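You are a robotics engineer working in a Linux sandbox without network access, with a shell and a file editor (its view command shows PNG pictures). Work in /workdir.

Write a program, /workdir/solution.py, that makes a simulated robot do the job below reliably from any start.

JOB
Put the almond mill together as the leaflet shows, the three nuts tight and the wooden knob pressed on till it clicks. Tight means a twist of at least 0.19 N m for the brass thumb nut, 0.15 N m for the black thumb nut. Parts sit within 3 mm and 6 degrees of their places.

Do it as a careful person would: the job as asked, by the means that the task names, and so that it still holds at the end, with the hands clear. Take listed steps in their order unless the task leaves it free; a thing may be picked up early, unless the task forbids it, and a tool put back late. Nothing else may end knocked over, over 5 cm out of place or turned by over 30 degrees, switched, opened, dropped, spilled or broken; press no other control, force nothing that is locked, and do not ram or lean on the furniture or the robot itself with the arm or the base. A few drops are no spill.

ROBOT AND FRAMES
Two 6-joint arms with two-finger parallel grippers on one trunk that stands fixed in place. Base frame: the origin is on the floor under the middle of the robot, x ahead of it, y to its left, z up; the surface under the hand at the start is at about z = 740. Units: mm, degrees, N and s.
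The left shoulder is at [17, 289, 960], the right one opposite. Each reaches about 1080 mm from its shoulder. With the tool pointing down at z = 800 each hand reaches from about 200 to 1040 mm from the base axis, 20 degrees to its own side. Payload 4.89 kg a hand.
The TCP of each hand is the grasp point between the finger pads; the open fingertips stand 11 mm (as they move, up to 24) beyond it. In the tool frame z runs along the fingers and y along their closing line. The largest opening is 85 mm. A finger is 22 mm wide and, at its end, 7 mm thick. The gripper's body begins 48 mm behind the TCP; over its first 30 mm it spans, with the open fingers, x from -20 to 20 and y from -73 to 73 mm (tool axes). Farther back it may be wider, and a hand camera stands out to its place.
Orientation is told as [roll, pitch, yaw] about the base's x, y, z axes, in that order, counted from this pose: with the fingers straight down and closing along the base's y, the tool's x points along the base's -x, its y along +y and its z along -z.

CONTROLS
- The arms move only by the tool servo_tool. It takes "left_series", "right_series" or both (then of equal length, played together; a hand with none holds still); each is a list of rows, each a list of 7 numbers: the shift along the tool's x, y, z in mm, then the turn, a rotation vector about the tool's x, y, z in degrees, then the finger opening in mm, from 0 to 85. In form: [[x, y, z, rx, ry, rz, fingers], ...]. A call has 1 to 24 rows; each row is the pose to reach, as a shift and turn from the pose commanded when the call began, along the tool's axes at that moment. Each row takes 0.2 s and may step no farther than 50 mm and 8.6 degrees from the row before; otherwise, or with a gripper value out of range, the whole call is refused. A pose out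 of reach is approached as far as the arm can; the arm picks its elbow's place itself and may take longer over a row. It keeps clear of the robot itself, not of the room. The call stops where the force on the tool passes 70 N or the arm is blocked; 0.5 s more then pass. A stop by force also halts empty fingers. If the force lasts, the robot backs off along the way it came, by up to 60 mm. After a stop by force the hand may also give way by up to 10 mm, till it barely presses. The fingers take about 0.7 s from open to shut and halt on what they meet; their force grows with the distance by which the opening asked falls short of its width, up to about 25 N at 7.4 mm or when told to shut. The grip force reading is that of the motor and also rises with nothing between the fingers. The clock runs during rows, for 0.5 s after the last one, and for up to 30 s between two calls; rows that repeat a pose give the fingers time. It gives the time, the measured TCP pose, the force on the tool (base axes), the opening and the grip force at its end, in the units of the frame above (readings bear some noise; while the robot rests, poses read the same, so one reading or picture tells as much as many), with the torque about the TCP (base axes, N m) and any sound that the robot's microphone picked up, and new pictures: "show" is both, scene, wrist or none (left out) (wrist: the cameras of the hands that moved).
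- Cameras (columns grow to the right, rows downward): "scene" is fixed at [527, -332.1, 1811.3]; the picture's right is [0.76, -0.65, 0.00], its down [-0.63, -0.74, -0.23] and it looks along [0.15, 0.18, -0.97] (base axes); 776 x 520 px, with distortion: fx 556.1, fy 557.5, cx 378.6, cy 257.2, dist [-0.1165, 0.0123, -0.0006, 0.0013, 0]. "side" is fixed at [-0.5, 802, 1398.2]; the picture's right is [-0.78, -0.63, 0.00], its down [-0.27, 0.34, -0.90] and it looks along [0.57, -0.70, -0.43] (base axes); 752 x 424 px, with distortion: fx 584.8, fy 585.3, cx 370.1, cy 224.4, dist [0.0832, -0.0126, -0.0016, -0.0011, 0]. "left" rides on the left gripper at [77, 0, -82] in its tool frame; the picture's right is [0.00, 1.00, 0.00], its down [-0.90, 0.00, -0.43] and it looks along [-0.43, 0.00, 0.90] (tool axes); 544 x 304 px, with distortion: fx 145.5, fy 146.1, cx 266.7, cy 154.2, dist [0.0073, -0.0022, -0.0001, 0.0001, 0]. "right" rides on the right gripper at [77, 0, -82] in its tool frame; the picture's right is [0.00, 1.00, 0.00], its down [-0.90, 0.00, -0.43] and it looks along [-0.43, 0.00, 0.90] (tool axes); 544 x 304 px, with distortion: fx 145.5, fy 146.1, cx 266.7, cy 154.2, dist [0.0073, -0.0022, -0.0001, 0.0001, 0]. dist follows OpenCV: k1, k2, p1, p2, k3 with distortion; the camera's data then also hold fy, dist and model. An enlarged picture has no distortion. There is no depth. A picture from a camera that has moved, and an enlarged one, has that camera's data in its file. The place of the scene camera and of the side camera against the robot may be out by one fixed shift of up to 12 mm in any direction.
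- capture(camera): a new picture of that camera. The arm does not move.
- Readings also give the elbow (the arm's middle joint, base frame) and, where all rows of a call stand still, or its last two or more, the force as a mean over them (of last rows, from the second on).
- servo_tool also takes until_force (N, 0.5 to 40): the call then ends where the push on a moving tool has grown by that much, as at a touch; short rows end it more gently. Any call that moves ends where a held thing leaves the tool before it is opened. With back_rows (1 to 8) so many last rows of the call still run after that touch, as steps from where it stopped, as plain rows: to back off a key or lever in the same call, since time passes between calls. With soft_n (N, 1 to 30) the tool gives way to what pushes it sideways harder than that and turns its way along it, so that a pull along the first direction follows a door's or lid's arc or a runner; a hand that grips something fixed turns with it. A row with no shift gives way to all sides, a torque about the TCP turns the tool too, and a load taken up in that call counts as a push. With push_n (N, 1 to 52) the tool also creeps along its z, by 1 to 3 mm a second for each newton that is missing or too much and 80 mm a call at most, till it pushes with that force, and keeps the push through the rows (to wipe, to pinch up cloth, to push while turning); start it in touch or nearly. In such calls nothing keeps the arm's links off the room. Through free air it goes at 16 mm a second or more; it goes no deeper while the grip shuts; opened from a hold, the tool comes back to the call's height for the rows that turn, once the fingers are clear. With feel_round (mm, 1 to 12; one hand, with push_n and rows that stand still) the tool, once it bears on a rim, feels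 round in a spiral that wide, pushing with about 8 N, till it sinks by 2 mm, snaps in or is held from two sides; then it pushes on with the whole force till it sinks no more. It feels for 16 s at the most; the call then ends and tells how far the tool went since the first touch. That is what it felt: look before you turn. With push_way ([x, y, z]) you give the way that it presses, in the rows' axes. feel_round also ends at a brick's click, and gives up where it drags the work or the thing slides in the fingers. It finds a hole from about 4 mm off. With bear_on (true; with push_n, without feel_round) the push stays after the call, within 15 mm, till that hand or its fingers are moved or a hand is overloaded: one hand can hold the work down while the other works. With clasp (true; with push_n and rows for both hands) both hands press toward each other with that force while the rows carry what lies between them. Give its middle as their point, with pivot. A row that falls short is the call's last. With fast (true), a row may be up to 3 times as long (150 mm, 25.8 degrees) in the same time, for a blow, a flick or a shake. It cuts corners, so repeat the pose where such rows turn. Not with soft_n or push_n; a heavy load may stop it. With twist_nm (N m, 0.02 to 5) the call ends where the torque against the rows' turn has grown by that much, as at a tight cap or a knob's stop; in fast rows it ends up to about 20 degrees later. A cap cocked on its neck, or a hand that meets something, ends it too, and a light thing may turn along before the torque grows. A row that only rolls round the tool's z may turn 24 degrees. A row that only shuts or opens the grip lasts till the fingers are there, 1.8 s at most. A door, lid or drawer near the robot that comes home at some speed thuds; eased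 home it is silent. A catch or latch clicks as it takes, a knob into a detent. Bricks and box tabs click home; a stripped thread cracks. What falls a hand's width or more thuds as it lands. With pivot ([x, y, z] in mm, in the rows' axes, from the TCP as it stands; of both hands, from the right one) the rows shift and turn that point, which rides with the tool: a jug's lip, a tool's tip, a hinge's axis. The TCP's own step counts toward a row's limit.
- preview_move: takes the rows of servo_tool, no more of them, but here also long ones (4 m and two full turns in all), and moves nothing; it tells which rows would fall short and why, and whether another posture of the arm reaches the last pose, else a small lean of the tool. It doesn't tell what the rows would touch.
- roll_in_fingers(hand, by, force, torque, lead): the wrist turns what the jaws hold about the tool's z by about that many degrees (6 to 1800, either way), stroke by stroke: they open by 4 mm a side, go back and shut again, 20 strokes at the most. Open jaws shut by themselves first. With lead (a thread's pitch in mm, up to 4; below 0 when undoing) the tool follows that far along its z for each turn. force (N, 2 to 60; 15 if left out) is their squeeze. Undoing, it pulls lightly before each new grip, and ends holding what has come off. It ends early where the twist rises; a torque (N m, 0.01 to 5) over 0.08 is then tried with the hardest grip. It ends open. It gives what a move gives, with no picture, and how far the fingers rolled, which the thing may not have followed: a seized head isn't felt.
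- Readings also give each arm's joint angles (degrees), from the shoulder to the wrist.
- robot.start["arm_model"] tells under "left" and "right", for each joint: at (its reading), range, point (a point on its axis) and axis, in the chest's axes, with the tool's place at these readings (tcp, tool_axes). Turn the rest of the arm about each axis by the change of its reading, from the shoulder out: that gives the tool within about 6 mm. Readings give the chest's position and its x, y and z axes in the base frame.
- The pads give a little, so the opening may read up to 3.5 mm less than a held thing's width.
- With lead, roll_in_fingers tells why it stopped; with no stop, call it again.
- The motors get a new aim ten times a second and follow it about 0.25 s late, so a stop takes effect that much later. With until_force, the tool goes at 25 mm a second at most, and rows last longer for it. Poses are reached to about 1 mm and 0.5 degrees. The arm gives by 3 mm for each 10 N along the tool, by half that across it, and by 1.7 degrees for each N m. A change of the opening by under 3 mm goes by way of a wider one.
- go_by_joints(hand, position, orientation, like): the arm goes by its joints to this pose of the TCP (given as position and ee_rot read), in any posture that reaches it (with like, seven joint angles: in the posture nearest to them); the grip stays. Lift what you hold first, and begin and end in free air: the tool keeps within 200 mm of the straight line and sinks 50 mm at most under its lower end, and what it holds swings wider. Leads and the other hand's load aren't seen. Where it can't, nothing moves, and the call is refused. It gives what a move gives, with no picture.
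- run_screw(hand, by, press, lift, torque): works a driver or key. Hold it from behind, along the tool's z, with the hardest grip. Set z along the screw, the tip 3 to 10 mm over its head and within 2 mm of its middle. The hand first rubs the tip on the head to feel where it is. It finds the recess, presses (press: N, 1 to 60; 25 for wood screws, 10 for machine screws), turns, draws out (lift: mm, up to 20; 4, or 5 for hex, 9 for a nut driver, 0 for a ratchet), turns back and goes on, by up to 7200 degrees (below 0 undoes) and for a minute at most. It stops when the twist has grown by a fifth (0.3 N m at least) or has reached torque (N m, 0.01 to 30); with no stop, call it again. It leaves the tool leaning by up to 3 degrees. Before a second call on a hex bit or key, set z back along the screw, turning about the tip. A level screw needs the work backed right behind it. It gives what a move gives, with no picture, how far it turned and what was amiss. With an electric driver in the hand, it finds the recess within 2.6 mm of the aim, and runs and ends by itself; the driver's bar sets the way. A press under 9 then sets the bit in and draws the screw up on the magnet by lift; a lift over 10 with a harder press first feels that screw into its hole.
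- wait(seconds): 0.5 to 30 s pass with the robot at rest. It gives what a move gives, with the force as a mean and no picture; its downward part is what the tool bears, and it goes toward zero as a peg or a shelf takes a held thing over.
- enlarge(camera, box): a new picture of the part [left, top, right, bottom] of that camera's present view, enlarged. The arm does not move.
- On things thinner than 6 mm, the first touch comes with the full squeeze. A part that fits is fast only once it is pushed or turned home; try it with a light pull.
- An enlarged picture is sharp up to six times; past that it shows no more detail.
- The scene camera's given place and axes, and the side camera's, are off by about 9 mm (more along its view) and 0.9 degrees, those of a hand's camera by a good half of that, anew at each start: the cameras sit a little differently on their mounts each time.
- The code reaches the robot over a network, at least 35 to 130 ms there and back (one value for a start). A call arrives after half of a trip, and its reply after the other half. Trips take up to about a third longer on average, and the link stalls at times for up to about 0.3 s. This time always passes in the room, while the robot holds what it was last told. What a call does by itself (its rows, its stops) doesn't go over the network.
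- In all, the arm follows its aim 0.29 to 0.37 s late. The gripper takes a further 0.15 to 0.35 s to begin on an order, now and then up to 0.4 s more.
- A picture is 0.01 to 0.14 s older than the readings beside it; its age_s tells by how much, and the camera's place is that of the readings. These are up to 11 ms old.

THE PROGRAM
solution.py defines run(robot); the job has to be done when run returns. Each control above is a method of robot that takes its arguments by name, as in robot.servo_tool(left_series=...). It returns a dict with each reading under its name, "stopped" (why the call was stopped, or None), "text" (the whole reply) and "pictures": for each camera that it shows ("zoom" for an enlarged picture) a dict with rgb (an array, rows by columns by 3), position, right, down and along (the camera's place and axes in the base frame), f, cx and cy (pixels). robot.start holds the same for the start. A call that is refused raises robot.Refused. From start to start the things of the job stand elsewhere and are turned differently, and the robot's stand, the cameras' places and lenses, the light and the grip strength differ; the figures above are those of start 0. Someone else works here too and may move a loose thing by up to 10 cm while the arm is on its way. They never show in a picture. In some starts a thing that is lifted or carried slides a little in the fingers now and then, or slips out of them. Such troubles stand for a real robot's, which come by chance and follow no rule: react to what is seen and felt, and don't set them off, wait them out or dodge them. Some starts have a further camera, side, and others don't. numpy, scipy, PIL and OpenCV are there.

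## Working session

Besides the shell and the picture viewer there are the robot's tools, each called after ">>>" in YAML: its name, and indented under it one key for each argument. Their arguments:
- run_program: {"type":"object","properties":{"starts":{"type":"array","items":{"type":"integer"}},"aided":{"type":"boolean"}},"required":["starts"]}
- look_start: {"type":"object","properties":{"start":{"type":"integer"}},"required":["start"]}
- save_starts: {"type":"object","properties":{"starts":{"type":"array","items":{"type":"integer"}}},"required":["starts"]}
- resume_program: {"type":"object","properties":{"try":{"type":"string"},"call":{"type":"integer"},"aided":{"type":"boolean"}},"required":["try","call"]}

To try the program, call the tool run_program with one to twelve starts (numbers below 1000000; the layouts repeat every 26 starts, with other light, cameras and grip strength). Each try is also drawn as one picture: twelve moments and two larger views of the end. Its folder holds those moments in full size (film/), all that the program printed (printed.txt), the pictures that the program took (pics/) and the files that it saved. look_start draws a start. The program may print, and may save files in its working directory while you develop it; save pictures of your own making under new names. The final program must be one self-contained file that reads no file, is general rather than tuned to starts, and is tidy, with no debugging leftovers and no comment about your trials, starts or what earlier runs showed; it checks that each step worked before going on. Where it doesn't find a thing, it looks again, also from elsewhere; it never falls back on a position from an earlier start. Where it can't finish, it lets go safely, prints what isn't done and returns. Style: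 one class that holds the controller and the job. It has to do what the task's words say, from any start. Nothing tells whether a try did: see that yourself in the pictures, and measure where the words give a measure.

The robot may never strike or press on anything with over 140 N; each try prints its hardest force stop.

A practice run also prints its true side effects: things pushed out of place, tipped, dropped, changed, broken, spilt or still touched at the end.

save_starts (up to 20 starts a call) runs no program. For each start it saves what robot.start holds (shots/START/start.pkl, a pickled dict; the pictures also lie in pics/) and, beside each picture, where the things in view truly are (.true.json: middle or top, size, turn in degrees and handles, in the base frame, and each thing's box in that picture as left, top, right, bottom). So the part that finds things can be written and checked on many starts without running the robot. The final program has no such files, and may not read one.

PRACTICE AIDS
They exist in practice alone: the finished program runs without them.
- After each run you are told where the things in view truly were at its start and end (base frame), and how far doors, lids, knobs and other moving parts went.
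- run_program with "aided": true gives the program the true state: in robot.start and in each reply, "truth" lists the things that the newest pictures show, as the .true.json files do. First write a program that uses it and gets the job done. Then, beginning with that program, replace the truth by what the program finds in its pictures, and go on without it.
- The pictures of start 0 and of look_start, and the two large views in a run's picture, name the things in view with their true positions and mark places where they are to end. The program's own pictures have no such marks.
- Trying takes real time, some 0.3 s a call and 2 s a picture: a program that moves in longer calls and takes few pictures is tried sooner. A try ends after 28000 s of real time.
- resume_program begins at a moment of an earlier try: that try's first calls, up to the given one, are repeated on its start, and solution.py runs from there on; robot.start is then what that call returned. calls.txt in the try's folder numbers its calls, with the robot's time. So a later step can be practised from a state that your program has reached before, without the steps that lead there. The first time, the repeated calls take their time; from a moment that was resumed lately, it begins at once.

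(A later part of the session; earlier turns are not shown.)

```bash
cd /workdir/dev; sed -n 1,300p src/e_ctrl.py
```

```text
# ---------------------------------------------------------------- the job

ROW_SHIFT, ROW_TURN, ROW_ROLL, ROWS_A_CALL = 45.0, 8.0, 23.5, 20
TABLE_HEIGHT = 740.0
MOST_TILT = 61.0
UP = np.array([0.0, 0.0, 1.0])
PITCH, STROKE = 1.0, 320.0
BRASS_TORQUE, BLACK_TORQUE = 0.19, 0.15
TILE = 0.357
KNURL_BLUR = 2.6
LOOKOUTS = [(600, -220), (600, 130), (880, -420), (850, 220)]
ATTEMPTS = 5


class Trouble(Exception):
    """A step did not go as it should."""


def make_thing(kind, at, margin=3.0):
    """Something in the room. `seat` is its pose on the mill body and `stage` the step that put it there,
    `held` its pose in a hand, and `sighted` its pose by the scene camera. It is `rough` until it is looked at
    closely, and `cramped` if only a makeshift grip can get it away from where it lies."""
    return Rec(kind=kind, pose=at, margin=margin, seat=None, stage=None, held=None, gripped=None, sighted=None,
               rough=True, cramped=False)


def among(thing, things):
    return any(thing is t for t in things)


def fixture(solids, at, margin):
    return make_thing(Rec(name="fixture", form=shape(solids, grain=500)), at, margin)


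def slimness(solid):
    """The further margin without which a thin pin could pass unseen between the points that cover a hand."""
    return max(0.0, 5.7 - max(solid.hi[:2] - solid.lo[:2]) / 2)


def skew_of(kind, grip):
    """By how much the pads turn a long part as they shut on it in this grip."""
    return 0.0 if kind.grip_x is None else wrap(bearing(grip[:3, 1]) - 90, 180)


def release_opening(width):
    return min(FULL_OPENING, width + 6.5)


def unlike(kind, a, b):
    """By how many degrees two poses of a part differ, a round part's turn about its axis aside."""
    return length(untwist(inv(a) @ b)[3:5 if kind.turns is None else 6])


def surer(fit, others, lead):
    """The best of the other fits if it has this lead over the fit and is good in itself, else the fit."""
    def merit(f):
        return f.support * min(1.0, f.count / 80)

    best = max(others, key=merit)
    return best if merit(best) > max(0.5, merit(fit) + lead) else fit


def crowding(gaps):
    """What it costs to come this near to things; infinite where they would be touched."""
    return np.inf if gaps.min() < 0 else np.sum(np.clip(1 - gaps / 12, 0, 1) ** 2)


def cheapest(choices, cost, complaint):
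    least, choice = min(((cost(c), c) for c in choices), key=lambda pair: pair[0], default=(np.inf, None))
    if least == np.inf:
        raise Trouble(complaint)
    return choice


class MillJob:
    """Controls both arms and does the leaflet's steps."""

    def __init__(self, robot):
        self.robot = robot
        self.readings = dict(robot.start)
        self.lens = {name: Rec(f=p["f"], centre=np.array([p["cx"], p["cy"]]), size=np.array(p["rgb"].shape[1::-1]))
                     for name, p in robot.start["pictures"].items()}
        self.base = {hand: np.add(robot.start["chest position"], robot.start["arm_model"][hand]["point"][0])
                     for hand in SIDES}
        self.opening = dict.fromkeys(SIDES, FULL_OPENING)
        self.mount = dict.fromkeys(SIDES, CAMERA_MOUNT)
        self.load = dict.fromkeys(SIDES)
        self.free_force = dict.fromkeys(SIDES)
        self.exits = {hand: [] for hand in SIDES}
        self.calibrated = []
        self.heard = ""
        self.table = fixture([box(-500, 2500, -2000, 2000, -500, 0)], shift(z=TABLE_HEIGHT), 0.3)
        self.front_edge = None
        self.room, self.strangers, self.foreign, self.things = [], [], [], []
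        self.scene_errors, self.misses = [], []
        self.body = None
        self.stage = 0
        self.placing, self.track = [], []

    # ------------------------------------------------------------ readings and plain moves

    def call(self, control, **arguments):
        reply = getattr(self.robot, control)(**arguments)
        self.readings.update(reply)
        self.heard += reply["text"].partition("heard")[2].partition("\n")[0]
        for hand, thing in self.load.items():
            if thing:
                thing.pose = self.tool(hand) @ thing.held
        return reply

    def tool(self, hand):
        roll, pitch, yaw = self.readings[hand + "_ee_rot"]
        return pose(self.readings[hand + "_position"], yaw, pitch, roll) @ DOWN

    def width(self, hand):
        return self.readings[hand + "_width"]

    def force(self, hand):
        return np.array(self.readings[hand + "_contact_force"], float)

    def table_height(self):
        return self.table.pose[2, 3]

    def posture(self, hand, tools):
        return arm_posture(SIDES[hand], self.base[hand], np.array(tools))

    def play(self, hand, poses, **options):
        """Moves the tool through the poses, a row each, and returns the last reply."""
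        for first in range(0, len(poses), ROWS_A_CALL):
            part_way = poses[first:first + ROWS_A_CALL]
            rows = [[*untwist(inv(self.tool(hand)) @ p).tolist(), self.opening[hand]] for p in part_way]
            reply = self.call("servo_tool", **{hand + "_series": rows}, **options)
            self.check_load(hand)
            if reply["stopped"] or options:
                break
            if length(untwist(inv(self.tool(hand)) @ part_way[-1])) > 12:
                raise Trouble(f"the {hand} arm fell short")
        if reply["stopped"] and not options:
            raise Trouble(f"the {hand} arm was stopped: {reply['stopped']}")
        return reply

    def check_load(self, hand):
        thing = self.load[hand]
        if thing and self.width(hand) < 0.45 * thing.gripped:
            self.load[hand] = thing.held = None
            self.things = [t for t in self.things if t is not thing or t.seat is not None]
            self.exits[hand] = self.exits[hand] or [self.tool(hand)[:3, 3] + 40 * UP]
            raise Trouble(f"the {thing.kind.name} left the fingers")

    def between(self, hand, corners, step=ROW_SHIFT):
        """Poses along straight lines through the corners, spinning the way that the last joint allows."""
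        arm = self.posture(hand, corners)
        states = []
        for corner, about in zip(corners, arm.heading + arm.roll):
            z = corner[:3, 2]
            lean = unit(np.cross([0, 0, -1], z)) * np.degrees(np.arccos(np.clip(-z[2], -1, 1)))
            turn = bearing((inv(twist([0, 0, 0, *lean])) @ corner @ DOWN)[:3, 0])
            states.append(np.r_[corner[:3, 3], lean, about + wrap(turn - about)])
        poses = []
        for a, b in zip(states, states[1:]):
            d = b - a
            n = int(max(length(d[:3]) / step, (length(d[3:6]) + abs(d[6])) / ROW_TURN)) + 1
            poses += [twist(s) @ spin(s[6]) @ DOWN for s in a + np.arange(1, n + 1)[:, None] / n * d]
        return poses

    def line(self, hand, goal, step=ROW_SHIFT, **options):
        return self.play(hand, self.between(hand, [self.tool(hand), goal], step), **options)

    def touch(self, hand, goal, force=5.0, step=10.0):
        """Goes straight toward the goal and tells whether something was met on the way."""
        return bool(self.line(hand, goal, step, until_force=force)["stopped"])

    def roll(self, hand, angle, feed=0.0, step=ROW_ROLL, **options):
        """Turns the tool about its own axis, moving it along that by feed mm."""
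        n = int(abs(angle) / step) + 1
        rows = [[0, 0, float(feed * k / n), 0, 0, float(angle * k / n), self.opening[hand]] for k in range(1, n + 1)]
        return self.call("servo_tool", **{hand + "_series": rows}, **options)

    def set_fingers(self, hand, opening):
        self.opening[hand] = float(opening)
        self.call("servo_tool", **{hand + "_series": [[0, 0, 0, 0, 0, 0, float(opening)]]})

    # ------------------------------------------------------------ keeping clear

    def gaps(self, hand, tools, opening, load=None, ignore=(), beside=None, care=1.0):
        """The room left to each solid nearby and to the joints' ends, over all these tool poses.

        `beside` is the other hand's pose. Left out, that hand counts as parked unless it holds something.
        """
        tools = np.array(tools)
        arm = self.posture(hand, tools)
        if arm.room.min() < 0:
            return arm.room
        own = gripper(round(opening)).skin
        if load:
            own = np.vstack([own, apply(load.held, load.kind.form.skin)])
        points = np.vstack([apply(tools, own).reshape(-1, 3), arm.balls.reshape(-1, 3)])
        radii = np.r_[np.zeros(len(tools) * len(own)), np.tile(arm.radii, len(tools))]
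        other = self.other(hand)
        if beside is None:
            beside = self.tool(other) if self.load[other] else self.rest(other)
        other_arm = self.posture(other, [beside])
        found = [*arm.room, np.min(cdist(points[-radii.nonzero()[0].size:], other_arm.balls[0])
                                   - radii[radii > 0, None] - other_arm.radii) - 10]
        other_hand = make_thing(Rec(form=gripper(round(self.width(other)))), beside, 1.0)
        lo, hi = (points - radii[:, None]).min(0), (points + radii[:, None]).max(0)
        for thing in [self.table, other_hand, *self.room, *self.strangers, *self.things]:
            form = thing.kind.form
            middle = apply(thing.pose, form.middle)
            reach = form.radius + thing.margin + 20
            if thing is load or among(thing, ignore) or length(np.clip(middle, lo, hi) - middle) > reach:
                continue
            near = cdist(middle[None], points)[0] - radii < reach
            if near.any():
                local = apply(inv(thing.pose), points[near])
                hollow = np.max([-gap(hole, local) for hole in form.holes[:1]], axis=0, initial=-np.inf)
                found += [np.min(np.maximum(gap(solid, local), hollow) - radii[near]) - care * thing.margin - slimness(solid)
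                          for solid in form.solids]
        return np.array(found)

    @staticmethod
    def other(hand):
        return "left" if hand == "right" else "right"

    def travel(self, hand, goal, opening=None):
        """Goes to the goal by the lowest and shortest of some ways that keeps clear of everything."""
        start, load = self.tool(hand), self.load[hand]
        openings = {self.width(hand), self.width(hand) if opening is None else opening}

        def room(poses):
            return min(self.gaps(hand, poses, w, load, beside=self.tool(self.other(hand))).min() for w in openings)

        def on_the_way(share, height, pull):
            corner = (start if share < 0.5 else goal).copy()
            corner[:3, 3] += (share - round(share)) * (goal - start)[:3, 3]
            corner[2, 3] = height
            corner[:2, 3] += np.multiply(pull, [np.clip((corner[0, 3] - 400) / 300, pull[0] > 0, 1), SIDES[hand]])
            return corner

        top = max(start[2, 3], goal[2, 3])
        ways = [[start, goal]]
        detours = product([(50, 90), (-100, 130), (0, 200)], (0, 90, 200), [0])
        for pull, rise, inset in [*sorted(product([(0, 0), (-160, 0)], (0, 40, 90, 160, 240), (0.25, 0)),
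                                          key=lambda way: way[1]), *detours]:
            ways.append([start, on_the_way(inset, top + rise, pull), on_the_way(1 - inset, top + rise, pull), goal])
        ways += [[start, raised(start, rise), self.rest(hand), raised(goal, rise), goal] for rise in (150, 60, 0)]
        at_ends = min(room([start]), room([goal]))
        best = None, min(0.0, at_ends - 0.5)
        for way in ways:
            left = room(self.between(hand, way, 18.0))
            if left > best[1]:
                best = way, left
            if left > min(14.0, at_ends - 1):
                break
        if best[0] is None:
            raise Trouble(f"no clear way for the {hand} arm")
        if opening is not None:
            self.opening[hand] = float(opening)
        self.exits[hand] = []
        self.play(hand, self.between(hand, best[0]))
        self.exits[hand] = [self.tool(hand)[:3, 3]]

    @staticmethod
    def rest(hand):
        return pointing((270, 290 * SIDES[hand], 1060), 0)

    def park(self, hand):
        """Moves an empty hand out of the way."""
        if not self.load[hand] and length((self.tool(hand) - self.rest(hand))[:3, 3]) > 20:
            self.travel(hand, self.rest(hand))

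    # ------------------------------------------------------------ close looks

    def look(self, hand, points, margin, finest=np.inf):
        """An enlarged view from the hand's camera of these points and margin mm round them, in finest pixels a mm at most."""
        lens, camera = self.lens[hand], self.tool(hand) @ self.mount[hand]
        seen = apply(inv(camera), points)
        pixels, distance = project(lens, seen), max(seen[:, 2].mean(), 30)
        lo, hi = pixels.min(0), pixels.max(0)
        share = np.clip(np.max((hi - lo + 2 * margin * lens.f / distance) / lens.size), 1 / 6, 1)
        half = share * lens.size / 2
        middle = np.clip((lo + hi) / 2, half, lens.size - half)
        picture = self.call("enlarge", camera=hand, box=[*(middle - half).tolist(), *(middle + half).tolist()])["pictures"]["zoom"]
        view = make_view(shrunk(picture, min(1.0, finest * distance / picture["f"])), camera)
        view.covers = [(gripper(round(self.width(h))), self.tool(h), 1.5) for h in SIDES]
        return view

    def look_at(self, hand, thing, margin, finest=np.inf):
        return self.look(hand, apply(thing.pose, thing.kind.form.skin), margin, finest)

    def edges(self, view, thing, at):
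        covers = [(t.kind.form, t.pose, 0.6) for t in self.things if t is not thing]
        return edges_seen(view, thing.kind, at, covers)

    def fit_on_level(self, view, thing, reach, turn, at=None):
        """Where the thing is in the view, within reach mm and turn degrees of where it was thought to be."""
        at = thing.pose if at is None else at
        turn_step, step = np.degrees(1.0 / thing.kind.form.radius), max(1.0, reach / 16)
        turns = [turned(thing.kind, at, angle) for angle in span(turn, turn_step * step)]
        at = search(view, self.edges(view, thing, at), turns, level_shifts(reach, step), step)[0]
```

```bash
cd /workdir/dev; sed -n 300,570p src/e_ctrl.py
```

```text
        at = search(view, self.edges(view, thing, at), turns, level_shifts(reach, step), step)[0]
        turns = [turned(thing.kind, at, angle) for angle in span(min(turn, 4 * turn_step), 0.6 * turn_step)]
        return match(view, self.edges(view, thing, at), turns, level_shifts(3, 0.6), 0.6, on_plane, [2, 2, 0.15, 3])

    def mill_edges(self, view):
        """The edges of the mill as far as it is built, in the body's frame."""
        each = [(t.seat, self.edges(view, t, t.pose)) for t in self.mill()]
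        return Rec(points=np.vstack([apply(seat, e.points) for seat, e in each]),
                   tangents=np.vstack([e.tangents @ seat[:3, :3].T for seat, e in each]))

    def find_mill(self, hand):
        """Looks at the mill, as far as it is in sight, and follows it if it has shifted a little."""
        view = self.look(hand, np.vstack([apply(t.pose, t.kind.form.skin) for t in self.mill()]), 0)
        edges = self.mill_edges(view)
        if len(edges.points) < 80:
            return
        fit = refine(view, edges, partial(on_plane, self.body.pose), [0.2, 0.2, 0, 0.1])
        turns = [self.body.pose @ spin(angle) for angle in span(4, 0.7)]
        wider = match(view, edges, turns, level_shifts(8, 0.8), 0.8, on_plane, [1, 1, 0, 1])
        fit = wider if wider.support > fit.support + 0.06 else fit
        if fit.support < 0.4:
            raise Trouble("the mill is not where it was")
        self.move_body(fit.pose)

    def move_body(self, at):
        for thing in self.mill():
            thing.pose = at @ thing.seat

    def views_round_body(self, hand):
        target = apply(self.body.pose, [0, 0, 60])
        heading = self.posture(hand, [pointing(target, 0)]).heading[0]
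        for turn, least_tilt in ((-110, 0), (-30, 35), (35, 0), (110, 25)):
            for tilt, height in product(range(least_tilt, 50, 10), (175, 215)):
                spot = pointing(target, heading, tilt) @ spin(turn) @ shift(-35, 0, -height)
                if self.gaps(hand, [spot], FULL_OPENING).min() > 10:
                    self.travel(hand, spot, FULL_OPENING)
                    yield self.tool(hand), self.look_at(hand, self.body, 18)
                    break

    def calibrate(self, hand):
        """Finds how the hand's camera sits on its mount, and the body's pose, from views all round the body."""
        def misses(x):
            at = nudged(self.body.pose, [*x[6:9], 0, 0, x[9]]) @ middle
            each = [untwist(inv(at) @ tool @ CAMERA_MOUNT @ twist(x[:6]) @ s @ middle) / [0.2, 0.2, 0.4, 0.2, 0.2, 0.1]
                    for tool, s in seen]
            return np.concatenate([*each, x[:6] / [5, 5, 8, 0.6, 0.6, 0.6], [(at[2, 3] - 60 - TABLE_HEIGHT) / 0.3]])

        views, middle = list(self.views_round_body(hand)), shift(z=60)
        for rough in (True, False, False):
            seen = []
            for tool, view in views:
                view.camera, at = tool @ self.mount[hand], self.body.pose
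                if rough:
                    at = self.fit_on_level(view, self.body, 20, 3).pose
                    shifts = lattice(span(7.5, 1.5), span(7.5, 1.5), span(12, 1.5))
                    at = search(view, self.edges(view, self.body, at), [at], shifts, 1.5)[0]
                fit = refine(view, self.edges(view, self.body, at), partial(in_space, at), [5, 5, 8, 1, 1, 1], (6, 4, 2.5, 2, 2))
                if fit.support > 0.5:
                    seen.append((tool, inv(view.camera) @ fit.pose))
            if len(seen) < 3:
                raise Trouble(f"the {hand} camera does not see the body well")
            found = least_squares(misses, np.zeros(10), loss="soft_l1", f_scale=2)
            self.mount[hand] = CAMERA_MOUNT @ twist(found.x[:6])
            self.move_body(nudged(self.body.pose, [*found.x[6:9], 0, 0, found.x[9]]))
        if np.sqrt(np.mean(found.fun ** 2)) > 3:
            raise Trouble(f"the {hand} camera's views of the body disagree")
        self.table.pose[2, 3] = self.body.pose[2, 3]
        self.calibrated.append(hand)

    # ------------------------------------------------------------ taking hold

    def grips(self, thing):
        """The ways to hold a thing as it lies, each as the tool's pose in the thing's frame."""
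        kind, tip, long = thing.kind, finger_tip(thing.kind.width), thing.kind.grip_x is not None
        places, arounds = [kind.grip_x or 0], range(0, 360, 180 if long else 15)
        if thing.cramped and long:
            places += list(kind.form.middle[0] + span(0.15, 0.075) * (kind.form.hi - kind.form.lo)[0])
            arounds = lattice(arounds, span(30 * (kind.width < 40), 15)).sum(1)
        shifts = lattice(span(10, 1), [0], np.arange(-24, 16, 0.5))
        corners = shifts[:, None] + [[-11, 0, tip], [11, 0, tip]]
        found = []
        for x, around, tilt in product(places, arounds, range(-165, 181, 15)):
            band = np.array([[x, 0, z] for z in np.linspace(*kind.band, 9)])
            grip = pointing(band.mean(0), around, tilt) @ shift(z=-tip)
            tool = thing.pose @ grip
            rides_up = long and around % 180 and abs(tilt) % 150 == 15
            if tool[2, 2] > -np.cos(np.radians(MOST_TILT)) or abs(tool[2, 1]) > 0.14 + 0.5 * thing.cramped or rides_up:
                continue
            on_pad = apply(inv(grip), band) - shifts[:, None]
            inset = np.minimum(11 - abs(on_pad[..., 0]), np.minimum(tip - on_pad[..., 2], on_pad[..., 2] - tip + 37))
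            cover = np.clip(inset + 0.5, 0, 3.5).mean(1) / 3.5 - 0.004 * length(shifts)
            cover[apply(tool, corners)[..., 2].min(1) < lowest(kind, thing.pose) + 1.3] = 0
            if abs(tilt) <= 90:
                cover[apply(grip, corners)[..., 2].min(1) < kind.floor] = 0
            if cover.max() > 0.15:
                makeshift = thing.cramped * (abs(x - kind.form.middle[0]) / 30 + abs(skew_of(kind, grip)) / 10
                                             + 4 * abs(tool[2, 1]))
                found.append(Rec(at=grip @ shift(*shifts[cover.argmax()]),
                                 cost=np.degrees(np.arccos(min(-tool[2, 2], 1))) / 18 + 1 - cover.max() + makeshift))
        return sorted(found, key=lambda g: g.cost)

    def hover_height(self, thing, tool):
        """How far to raise the tool from its grip for the fingers to be well above the thing."""
        top = apply(thing.pose, thing.kind.form.skin)[:, 2].max()
        return top + 30 - apply(tool, gripper(round(thing.kind.width)).skin)[:, 2].min()

    @staticmethod
    def open_for(thing, grip):
        """The opening with which the fingers come down round the thing."""
        return min(FULL_OPENING, thing.kind.width + (5 if thing.cramped else 12) + 0.9 * abs(skew_of(thing.kind, grip)))

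    def pick_cost(self, hand, thing, grip, ignore=()):
        tool = thing.pose @ grip
        if self.posture(hand, [tool]).room.min() < 0:
            return np.inf
        stroke = [raised(tool, h) for h in np.linspace(0, self.hover_height(thing, tool), 3)]
        return crowding(self.gaps(hand, stroke, self.open_for(thing, grip), ignore=ignore, care=0.4 if thing.cramped else 1))

    def picking(self, thing, ignore=()):
        """The cost of some way to take the thing, infinite if there is none."""
        costs = (self.pick_cost(hand, thing, grip.at, ignore) for grip, hand in product(self.grips(thing), SIDES))
        return next((cost for cost in costs if cost < np.inf), np.inf)

    def plan(self, thing, goals, place_cost, hands=SIDES):
        """The best hand, grip and goal among those with which the thing can be both taken and placed."""
        best, known = Rec(cost=np.inf), {}
        for grip, hand in product(self.grips(thing), hands):
            if grip.cost + 2.5 > best.cost:
                break
            rolls = self.posture(hand, [self.tool(hand), thing.pose @ grip.at, *(g @ grip.at for g in goals)]).roll
            taking = grip.cost + self.pick_cost(hand, thing, grip.at) + abs(rolls[1] - rolls[0]) / 300
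            taking += length(thing.pose[:2, 3] - self.tool(hand)[:2, 3]) / 1500
            for goal, roll in zip(goals, rolls[2:]) if taking < best.cost else ():
                key = hand, *np.rint((goal @ grip.at)[:3] * [20, 20, 20, 0.5]).ravel()
                if key not in known:
                    known[key] = place_cost(hand, goal, grip.at)
                cost = taking + known[key] + abs(roll - rolls[1]) / 300
                if cost < best.cost:
                    best = Rec(cost=cost, hand=hand, grip=grip.at, goal=goal)
        return best if best.cost < np.inf else None

    def lowering_cost(self, thing, lift, upright=False):
        """A place_cost for bringing the thing straight down from lift mm above its goal."""
        def cost(hand, goal, grip):
            tool = goal @ grip
            if tool[2, 2] > -np.cos(np.radians(3 if upright else MOST_TILT)):
                return np.inf
            if self.posture(hand, [tool]).room.min() < 0:
                return np.inf
            stroke = [raised(tool, h) for h in np.linspace(0, lift, int(lift / 30) + 2)]
            return crowding(self.gaps(hand, stroke, release_opening(thing.kind.width), ignore=[thing]))
        return cost

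    def take(self, thing, plan):
        """Looks at the thing from just above, grips it and lifts it. False if it lies otherwise than planned for."""
        hand, kind = plan.hand, thing.kind
        self.park(self.other(hand))
        planned = thing.pose @ plan.grip
        height = self.hover_height(thing, planned)
        self.travel(hand, raised(planned, height), self.open_for(thing, plan.grip))
        self.find_loose(hand, thing)
        moved = abs(untwist(inv(planned) @ thing.pose @ plan.grip)).max()
        if moved > 9 or self.pick_cost(hand, thing, plan.grip) == np.inf:
            return False
        tool, pivot = thing.pose @ plan.grip, shift(apply(plan.grip, [0, 0, finger_tip(kind.width)])[0])
        thing.pose = thing.pose @ pivot @ spin(skew_of(kind, plan.grip)) @ inv(pivot)
        self.close_on(hand, thing, tool, height * UP, kind.width)
        self.line(hand, raised(self.tool(hand), 35), 15)
        self.exits[hand] = []
        self.check_hold(hand)
        return True

    def close_on(self, hand, thing, tool, back, width):
        """Comes up to the tool pose from back, and shuts the fingers on the thing where it is this wide."""
        opening = self.opening[hand]
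        self.line(hand, shift(*back - 25 * unit(back)) @ tool)
        met = self.touch(hand, tool, 8)
        if not met:
            self.set_fingers(hand, 0)
        if met or not -4.5 < self.width(hand) - width < 2.5:
            self.set_fingers(hand, opening)
            self.line(hand, shift(*back) @ tool)
            raise Trouble(f"the fingers did not get hold of the {thing.kind.name}")
        off = untwist(inv(self.tool(hand)) @ tool) * [1, 0, 1, 0, 1, 0]
        thing.held, thing.gripped, self.load[hand] = twist(off) @ inv(tool) @ thing.pose, width, thing

    def find_loose(self, hand, thing):
        """Looks closely at where a loose part lies, and which way round."""
        kind, reach = thing.kind, 17 if thing.rough else 12
        view = self.look_at(hand, thing, reach + 2)
        fit = self.fit_on_level(view, thing, reach, 0 if looks_round(kind, thing.pose) else 8)
        if thing.rough or fit.support < 0.6:
            guesses = self.guess_rests(view, thing, max(reach, 0.4 * kind.form.radius))
            others = [self.fit_on_level(view, thing, 2, 0 if looks_round(kind, at) else 8, at) for at in guesses]
            fit = surer(fit, others, 0.06)
            if fit.support < 0.7:
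                fit = surer(fit, self.fit_leaning(view, thing, [fit.pose, *guesses]), 0.12)
        if fit.support < 0.4:
            if thing.sighted is not None:
                self.misses.append((kind, thing.sighted[:3, 3]))
            raise Trouble(f"the {kind.name} is not where it was")
        self.confirm(thing, fit.pose)

    def guess_rests(self, view, thing, reach):
        """The likeliest poses for each way in which the part could lie near where it was thought to be."""
        kind, guesses = thing.kind, []
        spot = [*apply(thing.pose, kind.form.middle)[:2], lowest(kind, thing.pose)]
        for rest in kind.rests:
            turns = span(0 if looks_round(kind, rest) else 5, np.degrees(1.5 / kind.form.radius))
            each = [search(view, self.edges(view, thing, at), [turned(kind, at, a) for a in turns], level_shifts(reach, 1.2), 1.2)
                    for at in (lying(kind, rest, spot, yaw) for yaw in headings(kind, rest, 15))]
            guesses += [at for at, _ in sorted(each, key=lambda guess: -guess[1])[:3]]
        return guesses

    def fit_leaning(self, view, thing, guesses):
        """Fits of a part that leans on something, found by tipping the guesses further and further."""
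        def tipped(at, angle, axis):
            at = turned(kind, at, angle, axis)
            ray = apply(at, kind.form.middle) - view.camera[:3, 3]
            at = shift(*ray * (ground - lowest(kind, at)) / ray[2]) @ at
            return search(view, self.edges(view, thing, at), [at], level_shifts(4 + kind.form.radius / 12, 1.2), 1.2)

        kind, ground = thing.kind, lowest(thing.kind, thing.pose)
        beam = [tipped(at, 0, UP) for at in guesses]
        for angle in (14, 14, 14, 7, 7, 3.5, 2):
            tried = beam + [tipped(at, a, axis) for at, _ in beam for a in (angle, -angle) for axis in np.eye(3)]
            beam = []
            for at, score in sorted(tried, key=lambda guess: -guess[1]):
                if len(beam) < 5 and all(unlike(kind, at, other) > angle / 2 for other, _ in beam):
                    beam.append((at, score))
        return [refine(view, self.edges(view, thing, at), partial(nudged, at), [2, 2, 1.5, 3, 3, 3], (4, 3, 2.5, 2, 2))
                for at, _ in beam]

    def check_hold(self, hand):
        """Looks at how the load sits between the pads, and follows it if it has slid."""
        def in_pads(at, x):
            return tool @ twist([*x[:3], x[5], x[3], 0]) @ inv(tool) @ at @ spin(x[4])

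        def slid(turns, sigma):
            tipped = [in_pads(thing.pose, [0, 0, 0, *t]) for t in turns]
            shifts = lattice(span(7, 0.7), [0], span(9, 0.7)) @ tool[:3, :3].T
            return match(view, edges, tipped, shifts, 0.7, in_pads, [1.5, 0.2, 1.5, 3, skew, sigma])

        thing = self.load[hand]
        view, tool, long = self.look_at(hand, thing, 10, KNURL_BLUR), self.tool(hand), thing.kind.grip_x is not None
        edges, skew = self.edges(view, thing, thing.pose), 3 if thing.kind.turns == 90 else 1 if long else 0.2
        fit = refine(view, edges, partial(in_pads, thing.pose), [1, 0.1, 0.3, 0.7, skew, 0.1])
        wider = slid(lattice(span(14, 2), span(1.5 * long, 1.5), [0]), 0.2)
        if max(fit.support, wider.support) < 0.6:
            askew = slid(lattice(span(10, 2.5), [0], span(8, 2)), 2)
            wider = askew if askew.support > wider.support + 0.15 else wider
        self.log("  hold", thing.kind.name, untwist(inv(tool) @ fit.pose @ inv(thing.held)), round(fit.support, 2), untwist(inv(tool) @ wider.pose @ inv(thing.held)), round(wider.support, 2), self.true_hold(hand))  # DEV
        if wider.support > fit.support + (0.06 if long else 0.13):
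            if length(untwist(inv(tool) @ wider.pose @ inv(thing.held))) > 3: self.say("  slid", thing.kind.name, self.n, untwist(inv(tool) @ wider.pose @ inv(thing.held)), round(fit.support, 2), round(wider.support, 2))  # DEV
            fit = wider
        thing.pose, thing.held = fit.pose, inv(tool) @ fit.pose

    def let_go(self, hand, lift):
        thing, self.load[hand] = self.load[hand], None
        thing.held = None
        self.set_fingers(hand, release_opening(thing.gripped))
        if lift:
            self.line(hand, raised(self.tool(hand), lift), 30)
```

```bash
cd /workdir/dev; cat src/a_geo.py src/b_parts.py
```

```text
"""Puts the almond mill together in the leaflet's order. Units: mm, degrees, N."""

from functools import lru_cache, partial
from itertools import chain, product
from types import SimpleNamespace as Rec

import cv2
import numpy as np
from scipy.optimize import least_squares
from scipy.spatial.distance import cdist
from scipy.spatial.transform import Rotation

# ---------------------------------------------------------------- poses


def pose(xyz=(0, 0, 0), yaw=0.0, pitch=0.0, roll=0.0):
    """A 4 x 4 pose: turned about x, then y, then z, then shifted."""
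    m = shift(*xyz)
    m[:3, :3] = Rotation.from_euler("xyz", [roll, pitch, yaw], degrees=True).as_matrix()
    return m


def shift(x=0.0, y=0.0, z=0.0):
    m = np.eye(4)
    m[:3, 3] = x, y, z
    return m


def twist(v):
    """The pose of a shift and a rotation vector."""
    m = shift(*v[:3])
    m[:3, :3] = cv2.Rodrigues(np.radians(np.array(v[3:6], float)))[0]
    return m


def untwist(m):
    return np.r_[m[:3, 3], Rotation.from_matrix(m[:3, :3]).as_rotvec(degrees=True)]


def spin(angle):
    return twist([0, 0, 0, 0, 0, angle])


def nudged(m, v):
    """m turned about its own origin and shifted, both along the outer frame's axes."""
    return shift(*m[:3, 3]) @ twist(v) @ shift(*-m[:3, 3]) @ m


def raised(m, height):
    return shift(z=height) @ m


def inv(m):
    out = np.eye(4)
    out[:3, :3] = m[:3, :3].T
    out[:3, 3] = -m[:3, :3].T @ m[:3, 3]
    return out


def apply(m, points):
    """The points carried by one pose, or by each of a stack of poses."""
    if m.ndim == 3:
        return points @ m[:, :3, :3].transpose(0, 2, 1) + m[:, None, :3, 3]
    return np.asarray(points, float) @ m[:3, :3].T + m[:3, 3]


def length(v):
    return np.linalg.norm(v, axis=-1)


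def unit(v):
    return v / np.maximum(length(v), 1e-9)[..., None]


def wrap(angle, period=360.0):
    return (angle + period / 2) % period - period / 2


def bearing(v):
    return np.degrees(np.arctan2(v[1], v[0]))


def lattice(*axes):
    return np.stack(np.meshgrid(*axes, indexing="ij"), -1).reshape(-1, len(axes))


def span(reach, step):
    """Even steps from -reach to reach, zero among them."""
    n = int(np.ceil(reach / step))
    return np.linspace(-reach, reach, 2 * n + 1)


# ---------------------------------------------------------------- shapes


def lathe(*profile, at=shift()):
    """A solid of revolution about z from (radius, height) pairs."""
    r, z = np.array(profile, float).T
    return Rec(r=r, z=z, lo=np.array([-r.max(), -r.max(), z[0]]), hi=np.array([r.max(), r.max(), z[-1]]), at=at)


def cylinder(radius, z0, z1, x=0.0, y=0.0):
    return lathe((radius, z0), (radius, z1), at=shift(x, y))


def box(x0, x1, y0, y1, z0, z1, at=shift()):
    return Rec(r=None, lo=np.array([x0, y0, z0], float), hi=np.array([x1, y1, z1], float), at=at)


def square(half, z0, z1):
    return box(-half, half, -half, half, z0, z1)


def gap(solid, points):
    """A lower bound of the points' distances from the solid, below zero inside it."""
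    x, y, z = np.moveaxis((points - solid.at[:3, 3]) @ solid.at[:3, :3], -1, 0)
    ends = np.maximum(solid.lo[2] - z, z - solid.hi[2])
    if solid.r is not None:
        return np.maximum(ends, np.sqrt(x * x + y * y) - np.interp(z, solid.z, solid.r))
    sides = np.maximum(np.maximum(solid.lo[0] - x, x - solid.hi[0]), np.maximum(solid.lo[1] - y, y - solid.hi[1]))
    return np.maximum(ends, sides)


def inside(form, points, grow=0.0):
    hit = np.all((points > form.lo - grow) & (points < form.hi + grow), axis=-1)
    near = points[hit]
    filled = np.any([gap(solid, near) < grow for solid in form.solids], axis=0)
    for hole in form.holes:
        filled &= gap(hole, near) > -grow
    hit[hit] = filled
    return hit


def skin(solid, step):
    """Points that cover the solid's surface."""
    counts = np.clip(np.ceil((solid.hi - solid.lo) / step).astype(int) + 1, 2, 16)
    u = lattice(*(np.linspace(-1, 1, n) for n in counts))
    u = u[abs(u).max(1) > 0.999]
    p = (solid.lo + solid.hi + u * (solid.hi - solid.lo)) / 2
    if solid.r is not None:
        p[:, :2] = unit(u[:, :2]) * (abs(u[:, :2]).max(1) * np.interp(p[:, 2], solid.z, solid.r))[:, None]
    return apply(solid.at, p)


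def shape(solids, holes=(), grain=6.0):
    """Solids less holes, with points all over the solids and a ball round them."""
    skins = [skin(solid, grain) for solid in solids]
    points = np.vstack(skins)
    lo, hi = points.min(0), points.max(0)
    return Rec(solids=list(solids), holes=list(holes), skins=skins, skin=points, lo=lo - 0.5, hi=hi + 0.5,
               middle=(lo + hi) / 2, radius=length(points - (lo + hi) / 2).max())


def rims(solid, step):
    """Points and tangents along the circles of a lathe or the twelve edges of a box."""
    runs = []
    if solid.r is None:
        for a in range(3):
            n = int(np.clip((solid.hi[a] - solid.lo[a]) / step, 5, 40))
            axes = [(solid.lo[k], solid.hi[k]) for k in range(3)]
            axes[a] = np.linspace(solid.lo[a], solid.hi[a], n + 2)[1:-1]
            runs.append((lattice(*axes), np.tile(np.eye(3)[a], (4 * n, 1))))
    else:
        for r, z in zip(solid.r, solid.z):
            a = np.linspace(0, 2 * np.pi, int(np.clip(2 * np.pi * r / step, 20, 72)), endpoint=False)
            runs.append((np.c_[r * np.cos(a), r * np.sin(a), z + 0 * a], np.c_[-np.sin(a), np.cos(a), 0 * a]))
    return [(apply(solid.at, p), t @ solid.at[:3, :3].T) for p, t in runs]


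def creases(form, step):
    """Points, tangents and outward directions along the sharp edges of the shape's surface."""
    p, t = (np.vstack(v) for v in zip(*(run for s in form.solids + form.holes for run in rims(s, step))))
    u = unit(np.cross(t, np.where(abs(t[:, 2:]) > 0.9, [1, 0, 0], [0, 0, 1])))
    a = (np.arange(24)[:, None, None] + 0.5) * np.pi / 12
    ways = np.cos(a) * u + np.sin(a) * np.cross(t, u)
    free = ~inside(form, p + 0.3 * ways)
    share = free.mean(0)
    keep = (share > 0.1) & (share < 0.9) & (abs(share - 0.5) > 0.06)
    return p[keep], t[keep], unit((ways * free[..., None]).sum(0))[keep]


def flanks(form, eye, step):
    """Points, tangents and outward directions along the lathes' sides as seen from eye."""
    for solid in (s for s in form.solids if s.r is not None):
        e, axes = apply(inv(solid.at), eye), solid.at[:3, :3]
        for r0, r1, z0, z1 in zip(solid.r, solid.r[1:], solid.z, solid.z[1:]):
            slope = (r1 - r0) / (z1 - z0)
            cosine = (r0 + slope * (e[2] - z0)) / max(length(e[:2]), 1e-6)
            if abs(cosine) > 0.95 or z1 - z0 < 2:
                continue
            n = int(np.clip((z1 - z0) / step, 2, 30))
            k = (np.arange(n)[:, None] + 0.5) / n
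            for a in np.arctan2(e[1], e[0]) + np.array([-1, 1]) * np.arccos(cosine):
                d = np.array([np.cos(a), np.sin(a), 0])
                along = (r1 - r0) * d + [0, 0, z1 - z0]
                yield (apply(solid.at, r0 * d + [0, 0, z0] + k * along), np.tile(axes @ unit(along), (n, 1)),
                       np.tile(axes @ unit(d - [0, 0, slope]), (n, 1)))


# ---------------------------------------------------------------- the mill's parts

POST = 62.0
CRANK_PIN = 76.3
CRANK_BEARING = -35.0
DRAWER_SEAT = pose((0, -45.3, 6), 90)
DRAWER_KNOB = 17.8
KNOB_AXIS = pose((0, 0, 20.8), pitch=-90)
BODY_AND_LANE = box(-85, 85, -170, 60, 0, 60)
KNOB_ON_CRANK = shift(CRANK_PIN, 0, 7.4)
BLOCK_HOLES = (-50, 0, 50)


def part(name, solids, holes, tints, width, band, floor, rests=(0, 90, 180), turns=None, grip_x=None, step=1.5):
    """A kind of part, standing on its origin.

    The pads take it where it is `width` wide, between the heights in `band`, and keep above `floor`:
    across its y at grip_x, else across its axis. It can lie tipped about its y by the angles in `rests`.
    `turns` is the turn that leaves it unchanged, None if any does.
    """
    form = shape(solids, holes, grain=4 * step)
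    tipped = [pose(pitch=angle) for angle in rests]
    return Rec(name=name, form=form, step=step, creases=creases(form, step), tints=np.array(tints), width=width,
               band=band, floor=floor, rests=[raised(at, -apply(at, form.skin)[:, 2].min()) for at in tipped],
               turns=turns, grip_x=grip_x)


# Colours, as tints against the bench's wood.
GREEN, RED, BROWN, CREAM = (-0.56, 0.12, 0.0), (0.85, 0.22, -0.9), (0.18, -0.08, -0.87), (-0.07, 0.03, -0.15)
WHITE, STEEL, BLACK, IRON = (-0.15, 0.21, 0.42), (-0.15, 0.18, -0.1), (-0.16, 0.23, -0.8), (-0.04, 0.08, -0.85)
BRASS, BRONZE, BOXWOOD = (0.06, -0.67, -0.25), (0.28, -0.4, -0.2), (0.07, -0.05, -0.55)
RED_GLINT = (0.55, 0.22, -0.5)
BRASS_GLINTS, BRONZE_GLINTS = [(-0.05, -0.45, 0.3), (-0.14, -0.15, 0.45)], [(0.1, -0.25, 0.3), (-0.1, 0.0, 0.4)]

BODY = part(
    "mill body",
    [box(-85, 85, -60, 60, 0, 6), box(-73.2, -28.8, -45.3, 48.2, 6, 44.5), box(28.8, 73.2, -45.3, 48.2, 6, 44.5),
     box(-28.8, 28.8, 42, 48.2, 6, 44.5), box(-75, 75, -45.1, 51.1, 44.5, 55.5), cylinder(32, 55.5, 61),
     *(cylinder(6.4, 55.5, 144, x) for x in (-POST, POST)),
     *(lathe((2.9, 144), (2.9, 162), (2, 163), at=shift(x)) for x in (-POST, POST))],
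    [lathe((26.6, 55.5), (26.6, 59.5), (27.2, 61), (27.2, 80)), cylinder(8.05, 44, 55.5),
     *(cylinder(4.25, 44, 55.5, y=y) for y in (-17.5, 17.5))],
    [GREEN], width=64, band=(57, 61), floor=56.7, rests=[0], turns=360, step=3)
DRAWER = part(
    "flour drawer",
    [box(0, 83.3, -27.8, 27.8, 0, 33.3), box(-4.9, 0, -29.5, 29.5, 0, 40),
     lathe((4, 4.9), (4, 16), at=KNOB_AXIS), lathe((8.9, 16), (8.9, 23), (6.5, 26), at=KNOB_AXIS)],
    [box(3, 81, -25.4, 25.4, 3, 33.3)],
    [BOXWOOD, BROWN], width=55.6, band=(10, 32), floor=9, rests=(0, 90, 175.4), turns=360, grip_x=14.5, step=2.5)
BUSH = part("bronze bush", [cylinder(7.4, 0, 8), cylinder(11.8, 8, 17)], [lathe((6, 0), (5.3, 1), (5.3, 17))],
            [BRONZE, *BRONZE_GLINTS], width=23.6, band=(9, 17), floor=10.5, rests=(0, 90, 61.2, 180))
SPINDLE = part(
    "mill spindle",
    [lathe((4, 0), (5, 1.5), (5, 15)), cylinder(9, 15, 19.2), square(5.04, 19.2, 37.3), cylinder(4.95, 37.3, 123.2),
     square(3.45, 123.2, 130.3), cylinder(2.7, 130.3, 143)], [],
    [STEEL, WHITE, IRON], width=9.9, band=(92, 122), floor=85, rests=[92.9], turns=90)
CONE = part("grinding cone", [lathe((15.7, 0), (15.7, 10.5), (10.6, 22))], [square(5.6, 0, 22)],
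            [IRON, STEEL], width=32, band=(0, 10), floor=1.5, rests=(0, 112.2, 90, 180), turns=90)
RING = part("grinding ring", [cylinder(26.05, 0, 30)], [lathe((19.1, 0), (21.5, 30))],
            [IRON, STEEL], width=52.1, band=(14, 30), floor=12, step=2)
HOPPER = part("mill hopper", [lathe((29.8, 0), (29.8, 28), (38.3, 53))],
              [cylinder(26.7, 0, 8), lathe((22.1, 8), (35.7, 53))],
              [CREAM], width=76.6, band=(50, 53), floor=38, rests=(0, 81, 180), step=2.5)
BRIDGE = part("mill bridge", [box(-76, 76, -13, 13, 0, 8)],
              [cylinder(8.25, 0, 8), *(cylinder(3.7, 0, 8, x) for x in (-POST, POST))],
              [GREEN], width=26, band=(0, 8), floor=1.5, rests=[0], turns=180, grip_x=0, step=2.5)
BRASS_NUT = part("brass thumb nut", [cylinder(7.5, 0, 3.8), cylinder(12.55, 3.8, 14)], [cylinder(3.25, 0, 14)],
                 [BRASS, *BRASS_GLINTS], width=25.8, band=(4, 14), floor=4)
COLLAR = part("red collar", [cylinder(14.05, 0, 12)], [cylinder(5.3, 0, 12)],
              [RED, RED_GLINT], width=28.4, band=(0, 12), floor=2, rests=(0, 90))
CRANK = part("mill crank", [box(-11.9, 88.2, -11, 11, 0, 7.4), cylinder(4, 7.4, 24, CRANK_PIN)], [square(3.95, 0, 7.4)],
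             [STEEL, WHITE], width=22, band=(0, 7.4), floor=1.5, rests=(0, 190.7), turns=360, grip_x=8, step=2)
BLACK_NUT = part("black thumb nut", [cylinder(7.9, 0, 4.8), cylinder(12.4, 4.8, 16), lathe((9, 16), (5.8, 19))],
                 [cylinder(2.9, 0, 13)], [BLACK], width=25.6, band=(5, 16), floor=4.5, rests=(0, 90, 46.8, 180))
KNOB = part("wooden knob", [lathe((11.45, 0), (11.45, 17), (14.5, 24), (14.5, 32.8), (8.5, 39))],
            [cylinder(4.2, 0, 17)], [BROWN], width=29, band=(24, 33), floor=15, rests=(0, 82.8, 134, 180))
BLOCK = part("parts block", [box(-85, 85, -30, 30, 0, 20)], [cylinder(6, 5, 20, x) for x in BLOCK_HOLES],
             [WHITE], width=60, band=(0, 20), floor=2, rests=[0], turns=180, grip_x=0, step=3)
LEAFLET = part("leaflet", [box(0, 1, -213, 213, 0, 305, pose(pitch=30))], [],
               [WHITE], width=0, band=None, floor=0, rests=[0], turns=360, step=6)
TOPS = [(BODY, box(-75, 75, -45, 51, 0, 55.5)), (BLOCK, BLOCK.form.solids[0])]
KIT = [BODY, BLOCK, DRAWER, BUSH, BUSH, SPINDLE, CONE, RING, HOPPER, BRIDGE, BRASS_NUT, BRASS_NUT, COLLAR, CRANK,
       BLACK_NUT, KNOB]

# ---------------------------------------------------------------- the robot

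SIDES = {"left": 1, "right": -1}
DOWN = np.diag([-1.0, 1.0, -1.0, 1.0])
CAMERA_MOUNT = shift(77, 0, -82) @ pose(pitch=-25.44) @ spin(90)
UPPER_ARM, FOREARM, WRIST_SIDE, WRIST_AHEAD, WRIST_TO_TCP = 425.0, 392.0, 134.0, 100.0, 242.0
FULL_OPENING = 85.0


def pointing(xyz, yaw, tilt=0.0):
    """A tool pose whose fingers lean from straight down toward the heading yaw."""
    return pose(xyz, yaw, -tilt) @ DOWN


def finger_tip(opening):
    """How far the fingertips stand beyond the TCP."""
    return np.sqrt(57.5 ** 2 - (opening / 2 - 5.1) ** 2) - 32.7


@lru_cache(maxsize=None)
def gripper(opening):
    """The hand's shape in the tool frame."""
    def link(y0, z0, y1, z1, half_width, side):
        at = side @ pose((0, y0, z0), roll=bearing((y1 - y0, z1 - z0)))
        return box(-half_width, half_width, 0, np.hypot(y1 - y0, z1 - z0), -7, 7, at)

    tip, y = finger_tip(opening), opening / 2
    solids = [box(-20, 20, -42, 42, -100, -48), cylinder(38, -200, -98), box(-57, -33, -15, 15, -125, -85),
              box(64, 101, -15, 15, -119, -85), box(38, 70, -10, 10, -125, -105)]
    for side in (spin(0), spin(180)):
        solids += [box(-11, 11, y, y + 7.5, tip - 37.5, tip, side), box(-8, 8, y + 7.5, y + 13, tip - 38, tip - 6, side),
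                   box(-15, 15, y + 3, y + 31, tip - 57, tip - 38, side),
                   link(13, -58, y + 9, tip - 45, 19, side), link(59, -90, y + 24, tip - 50, 12, side)]
    return shape(solids, grain=8.0)


def arm_posture(side, base, tools):
    """For a stack of tool poses: balls that cover the arm, room left in its joints, and its last joint's turn."""
    z = tools[:, :3, 2]
    wrist = tools[:, :3, 3] - WRIST_TO_TCP * z
    w = wrist - base
    radius = length(w[:, :2])
    heading = np.arctan2(w[:, 1], w[:, 0]) + side * np.arcsin(np.minimum(WRIST_SIDE / radius, 1))
    ahead = np.c_[np.cos(heading), np.sin(heading), 0 * heading]
    left = np.c_[-np.sin(heading), np.cos(heading), 0 * heading]
    u = unit(np.cross(z, left))
    bend = wrist - WRIST_AHEAD * u
    out, up = ((bend - base) * ahead).sum(1), (bend - base)[:, 2]
    stretch = np.hypot(out, up)
    lift = np.arctan2(up, out) + np.arccos(np.clip(
        (UPPER_ARM ** 2 + stretch ** 2 - FOREARM ** 2) / (2 * UPPER_ARM * stretch), -1, 1))
    elbow = base + UPPER_ARM * (np.cos(lift)[:, None] * ahead + np.sin(lift)[:, None] * [0, 0, 1])
    inward = -side * WRIST_SIDE * left
    links = [(base + inward, elbow + inward, 6, 58), (elbow + inward, elbow, 3, 62), (elbow, bend - inward, 8, 47),
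             (bend - inward, bend, 4, 52), (bend, wrist, 3, 48), (wrist - 15 * z, wrist + 30 * z, 2, 45)]
    balls = np.stack([a + k * (b - a) for a, b, n, _ in links for k in np.linspace(0, 1, n)], 1)
    radii = np.concatenate([np.full(n, float(r)) for _, _, n, r in links])
    roll = np.degrees(np.arctan2(-(u * tools[:, :3, 1]).sum(1), -(u * tools[:, :3, 0]).sum(1)))
    reach = (UPPER_ARM + FOREARM - 10 - stretch) / 4
    room = np.array([reach, (stretch - 190) / 4, (radius - 190) / 4,
                     (170 - abs(roll)) / 3, 60 * (0.96 - abs((z * left).sum(1)))]).min(1)
    return Rec(balls=balls, radii=radii, room=room, reach=reach, heading=np.degrees(heading), roll=roll)
```

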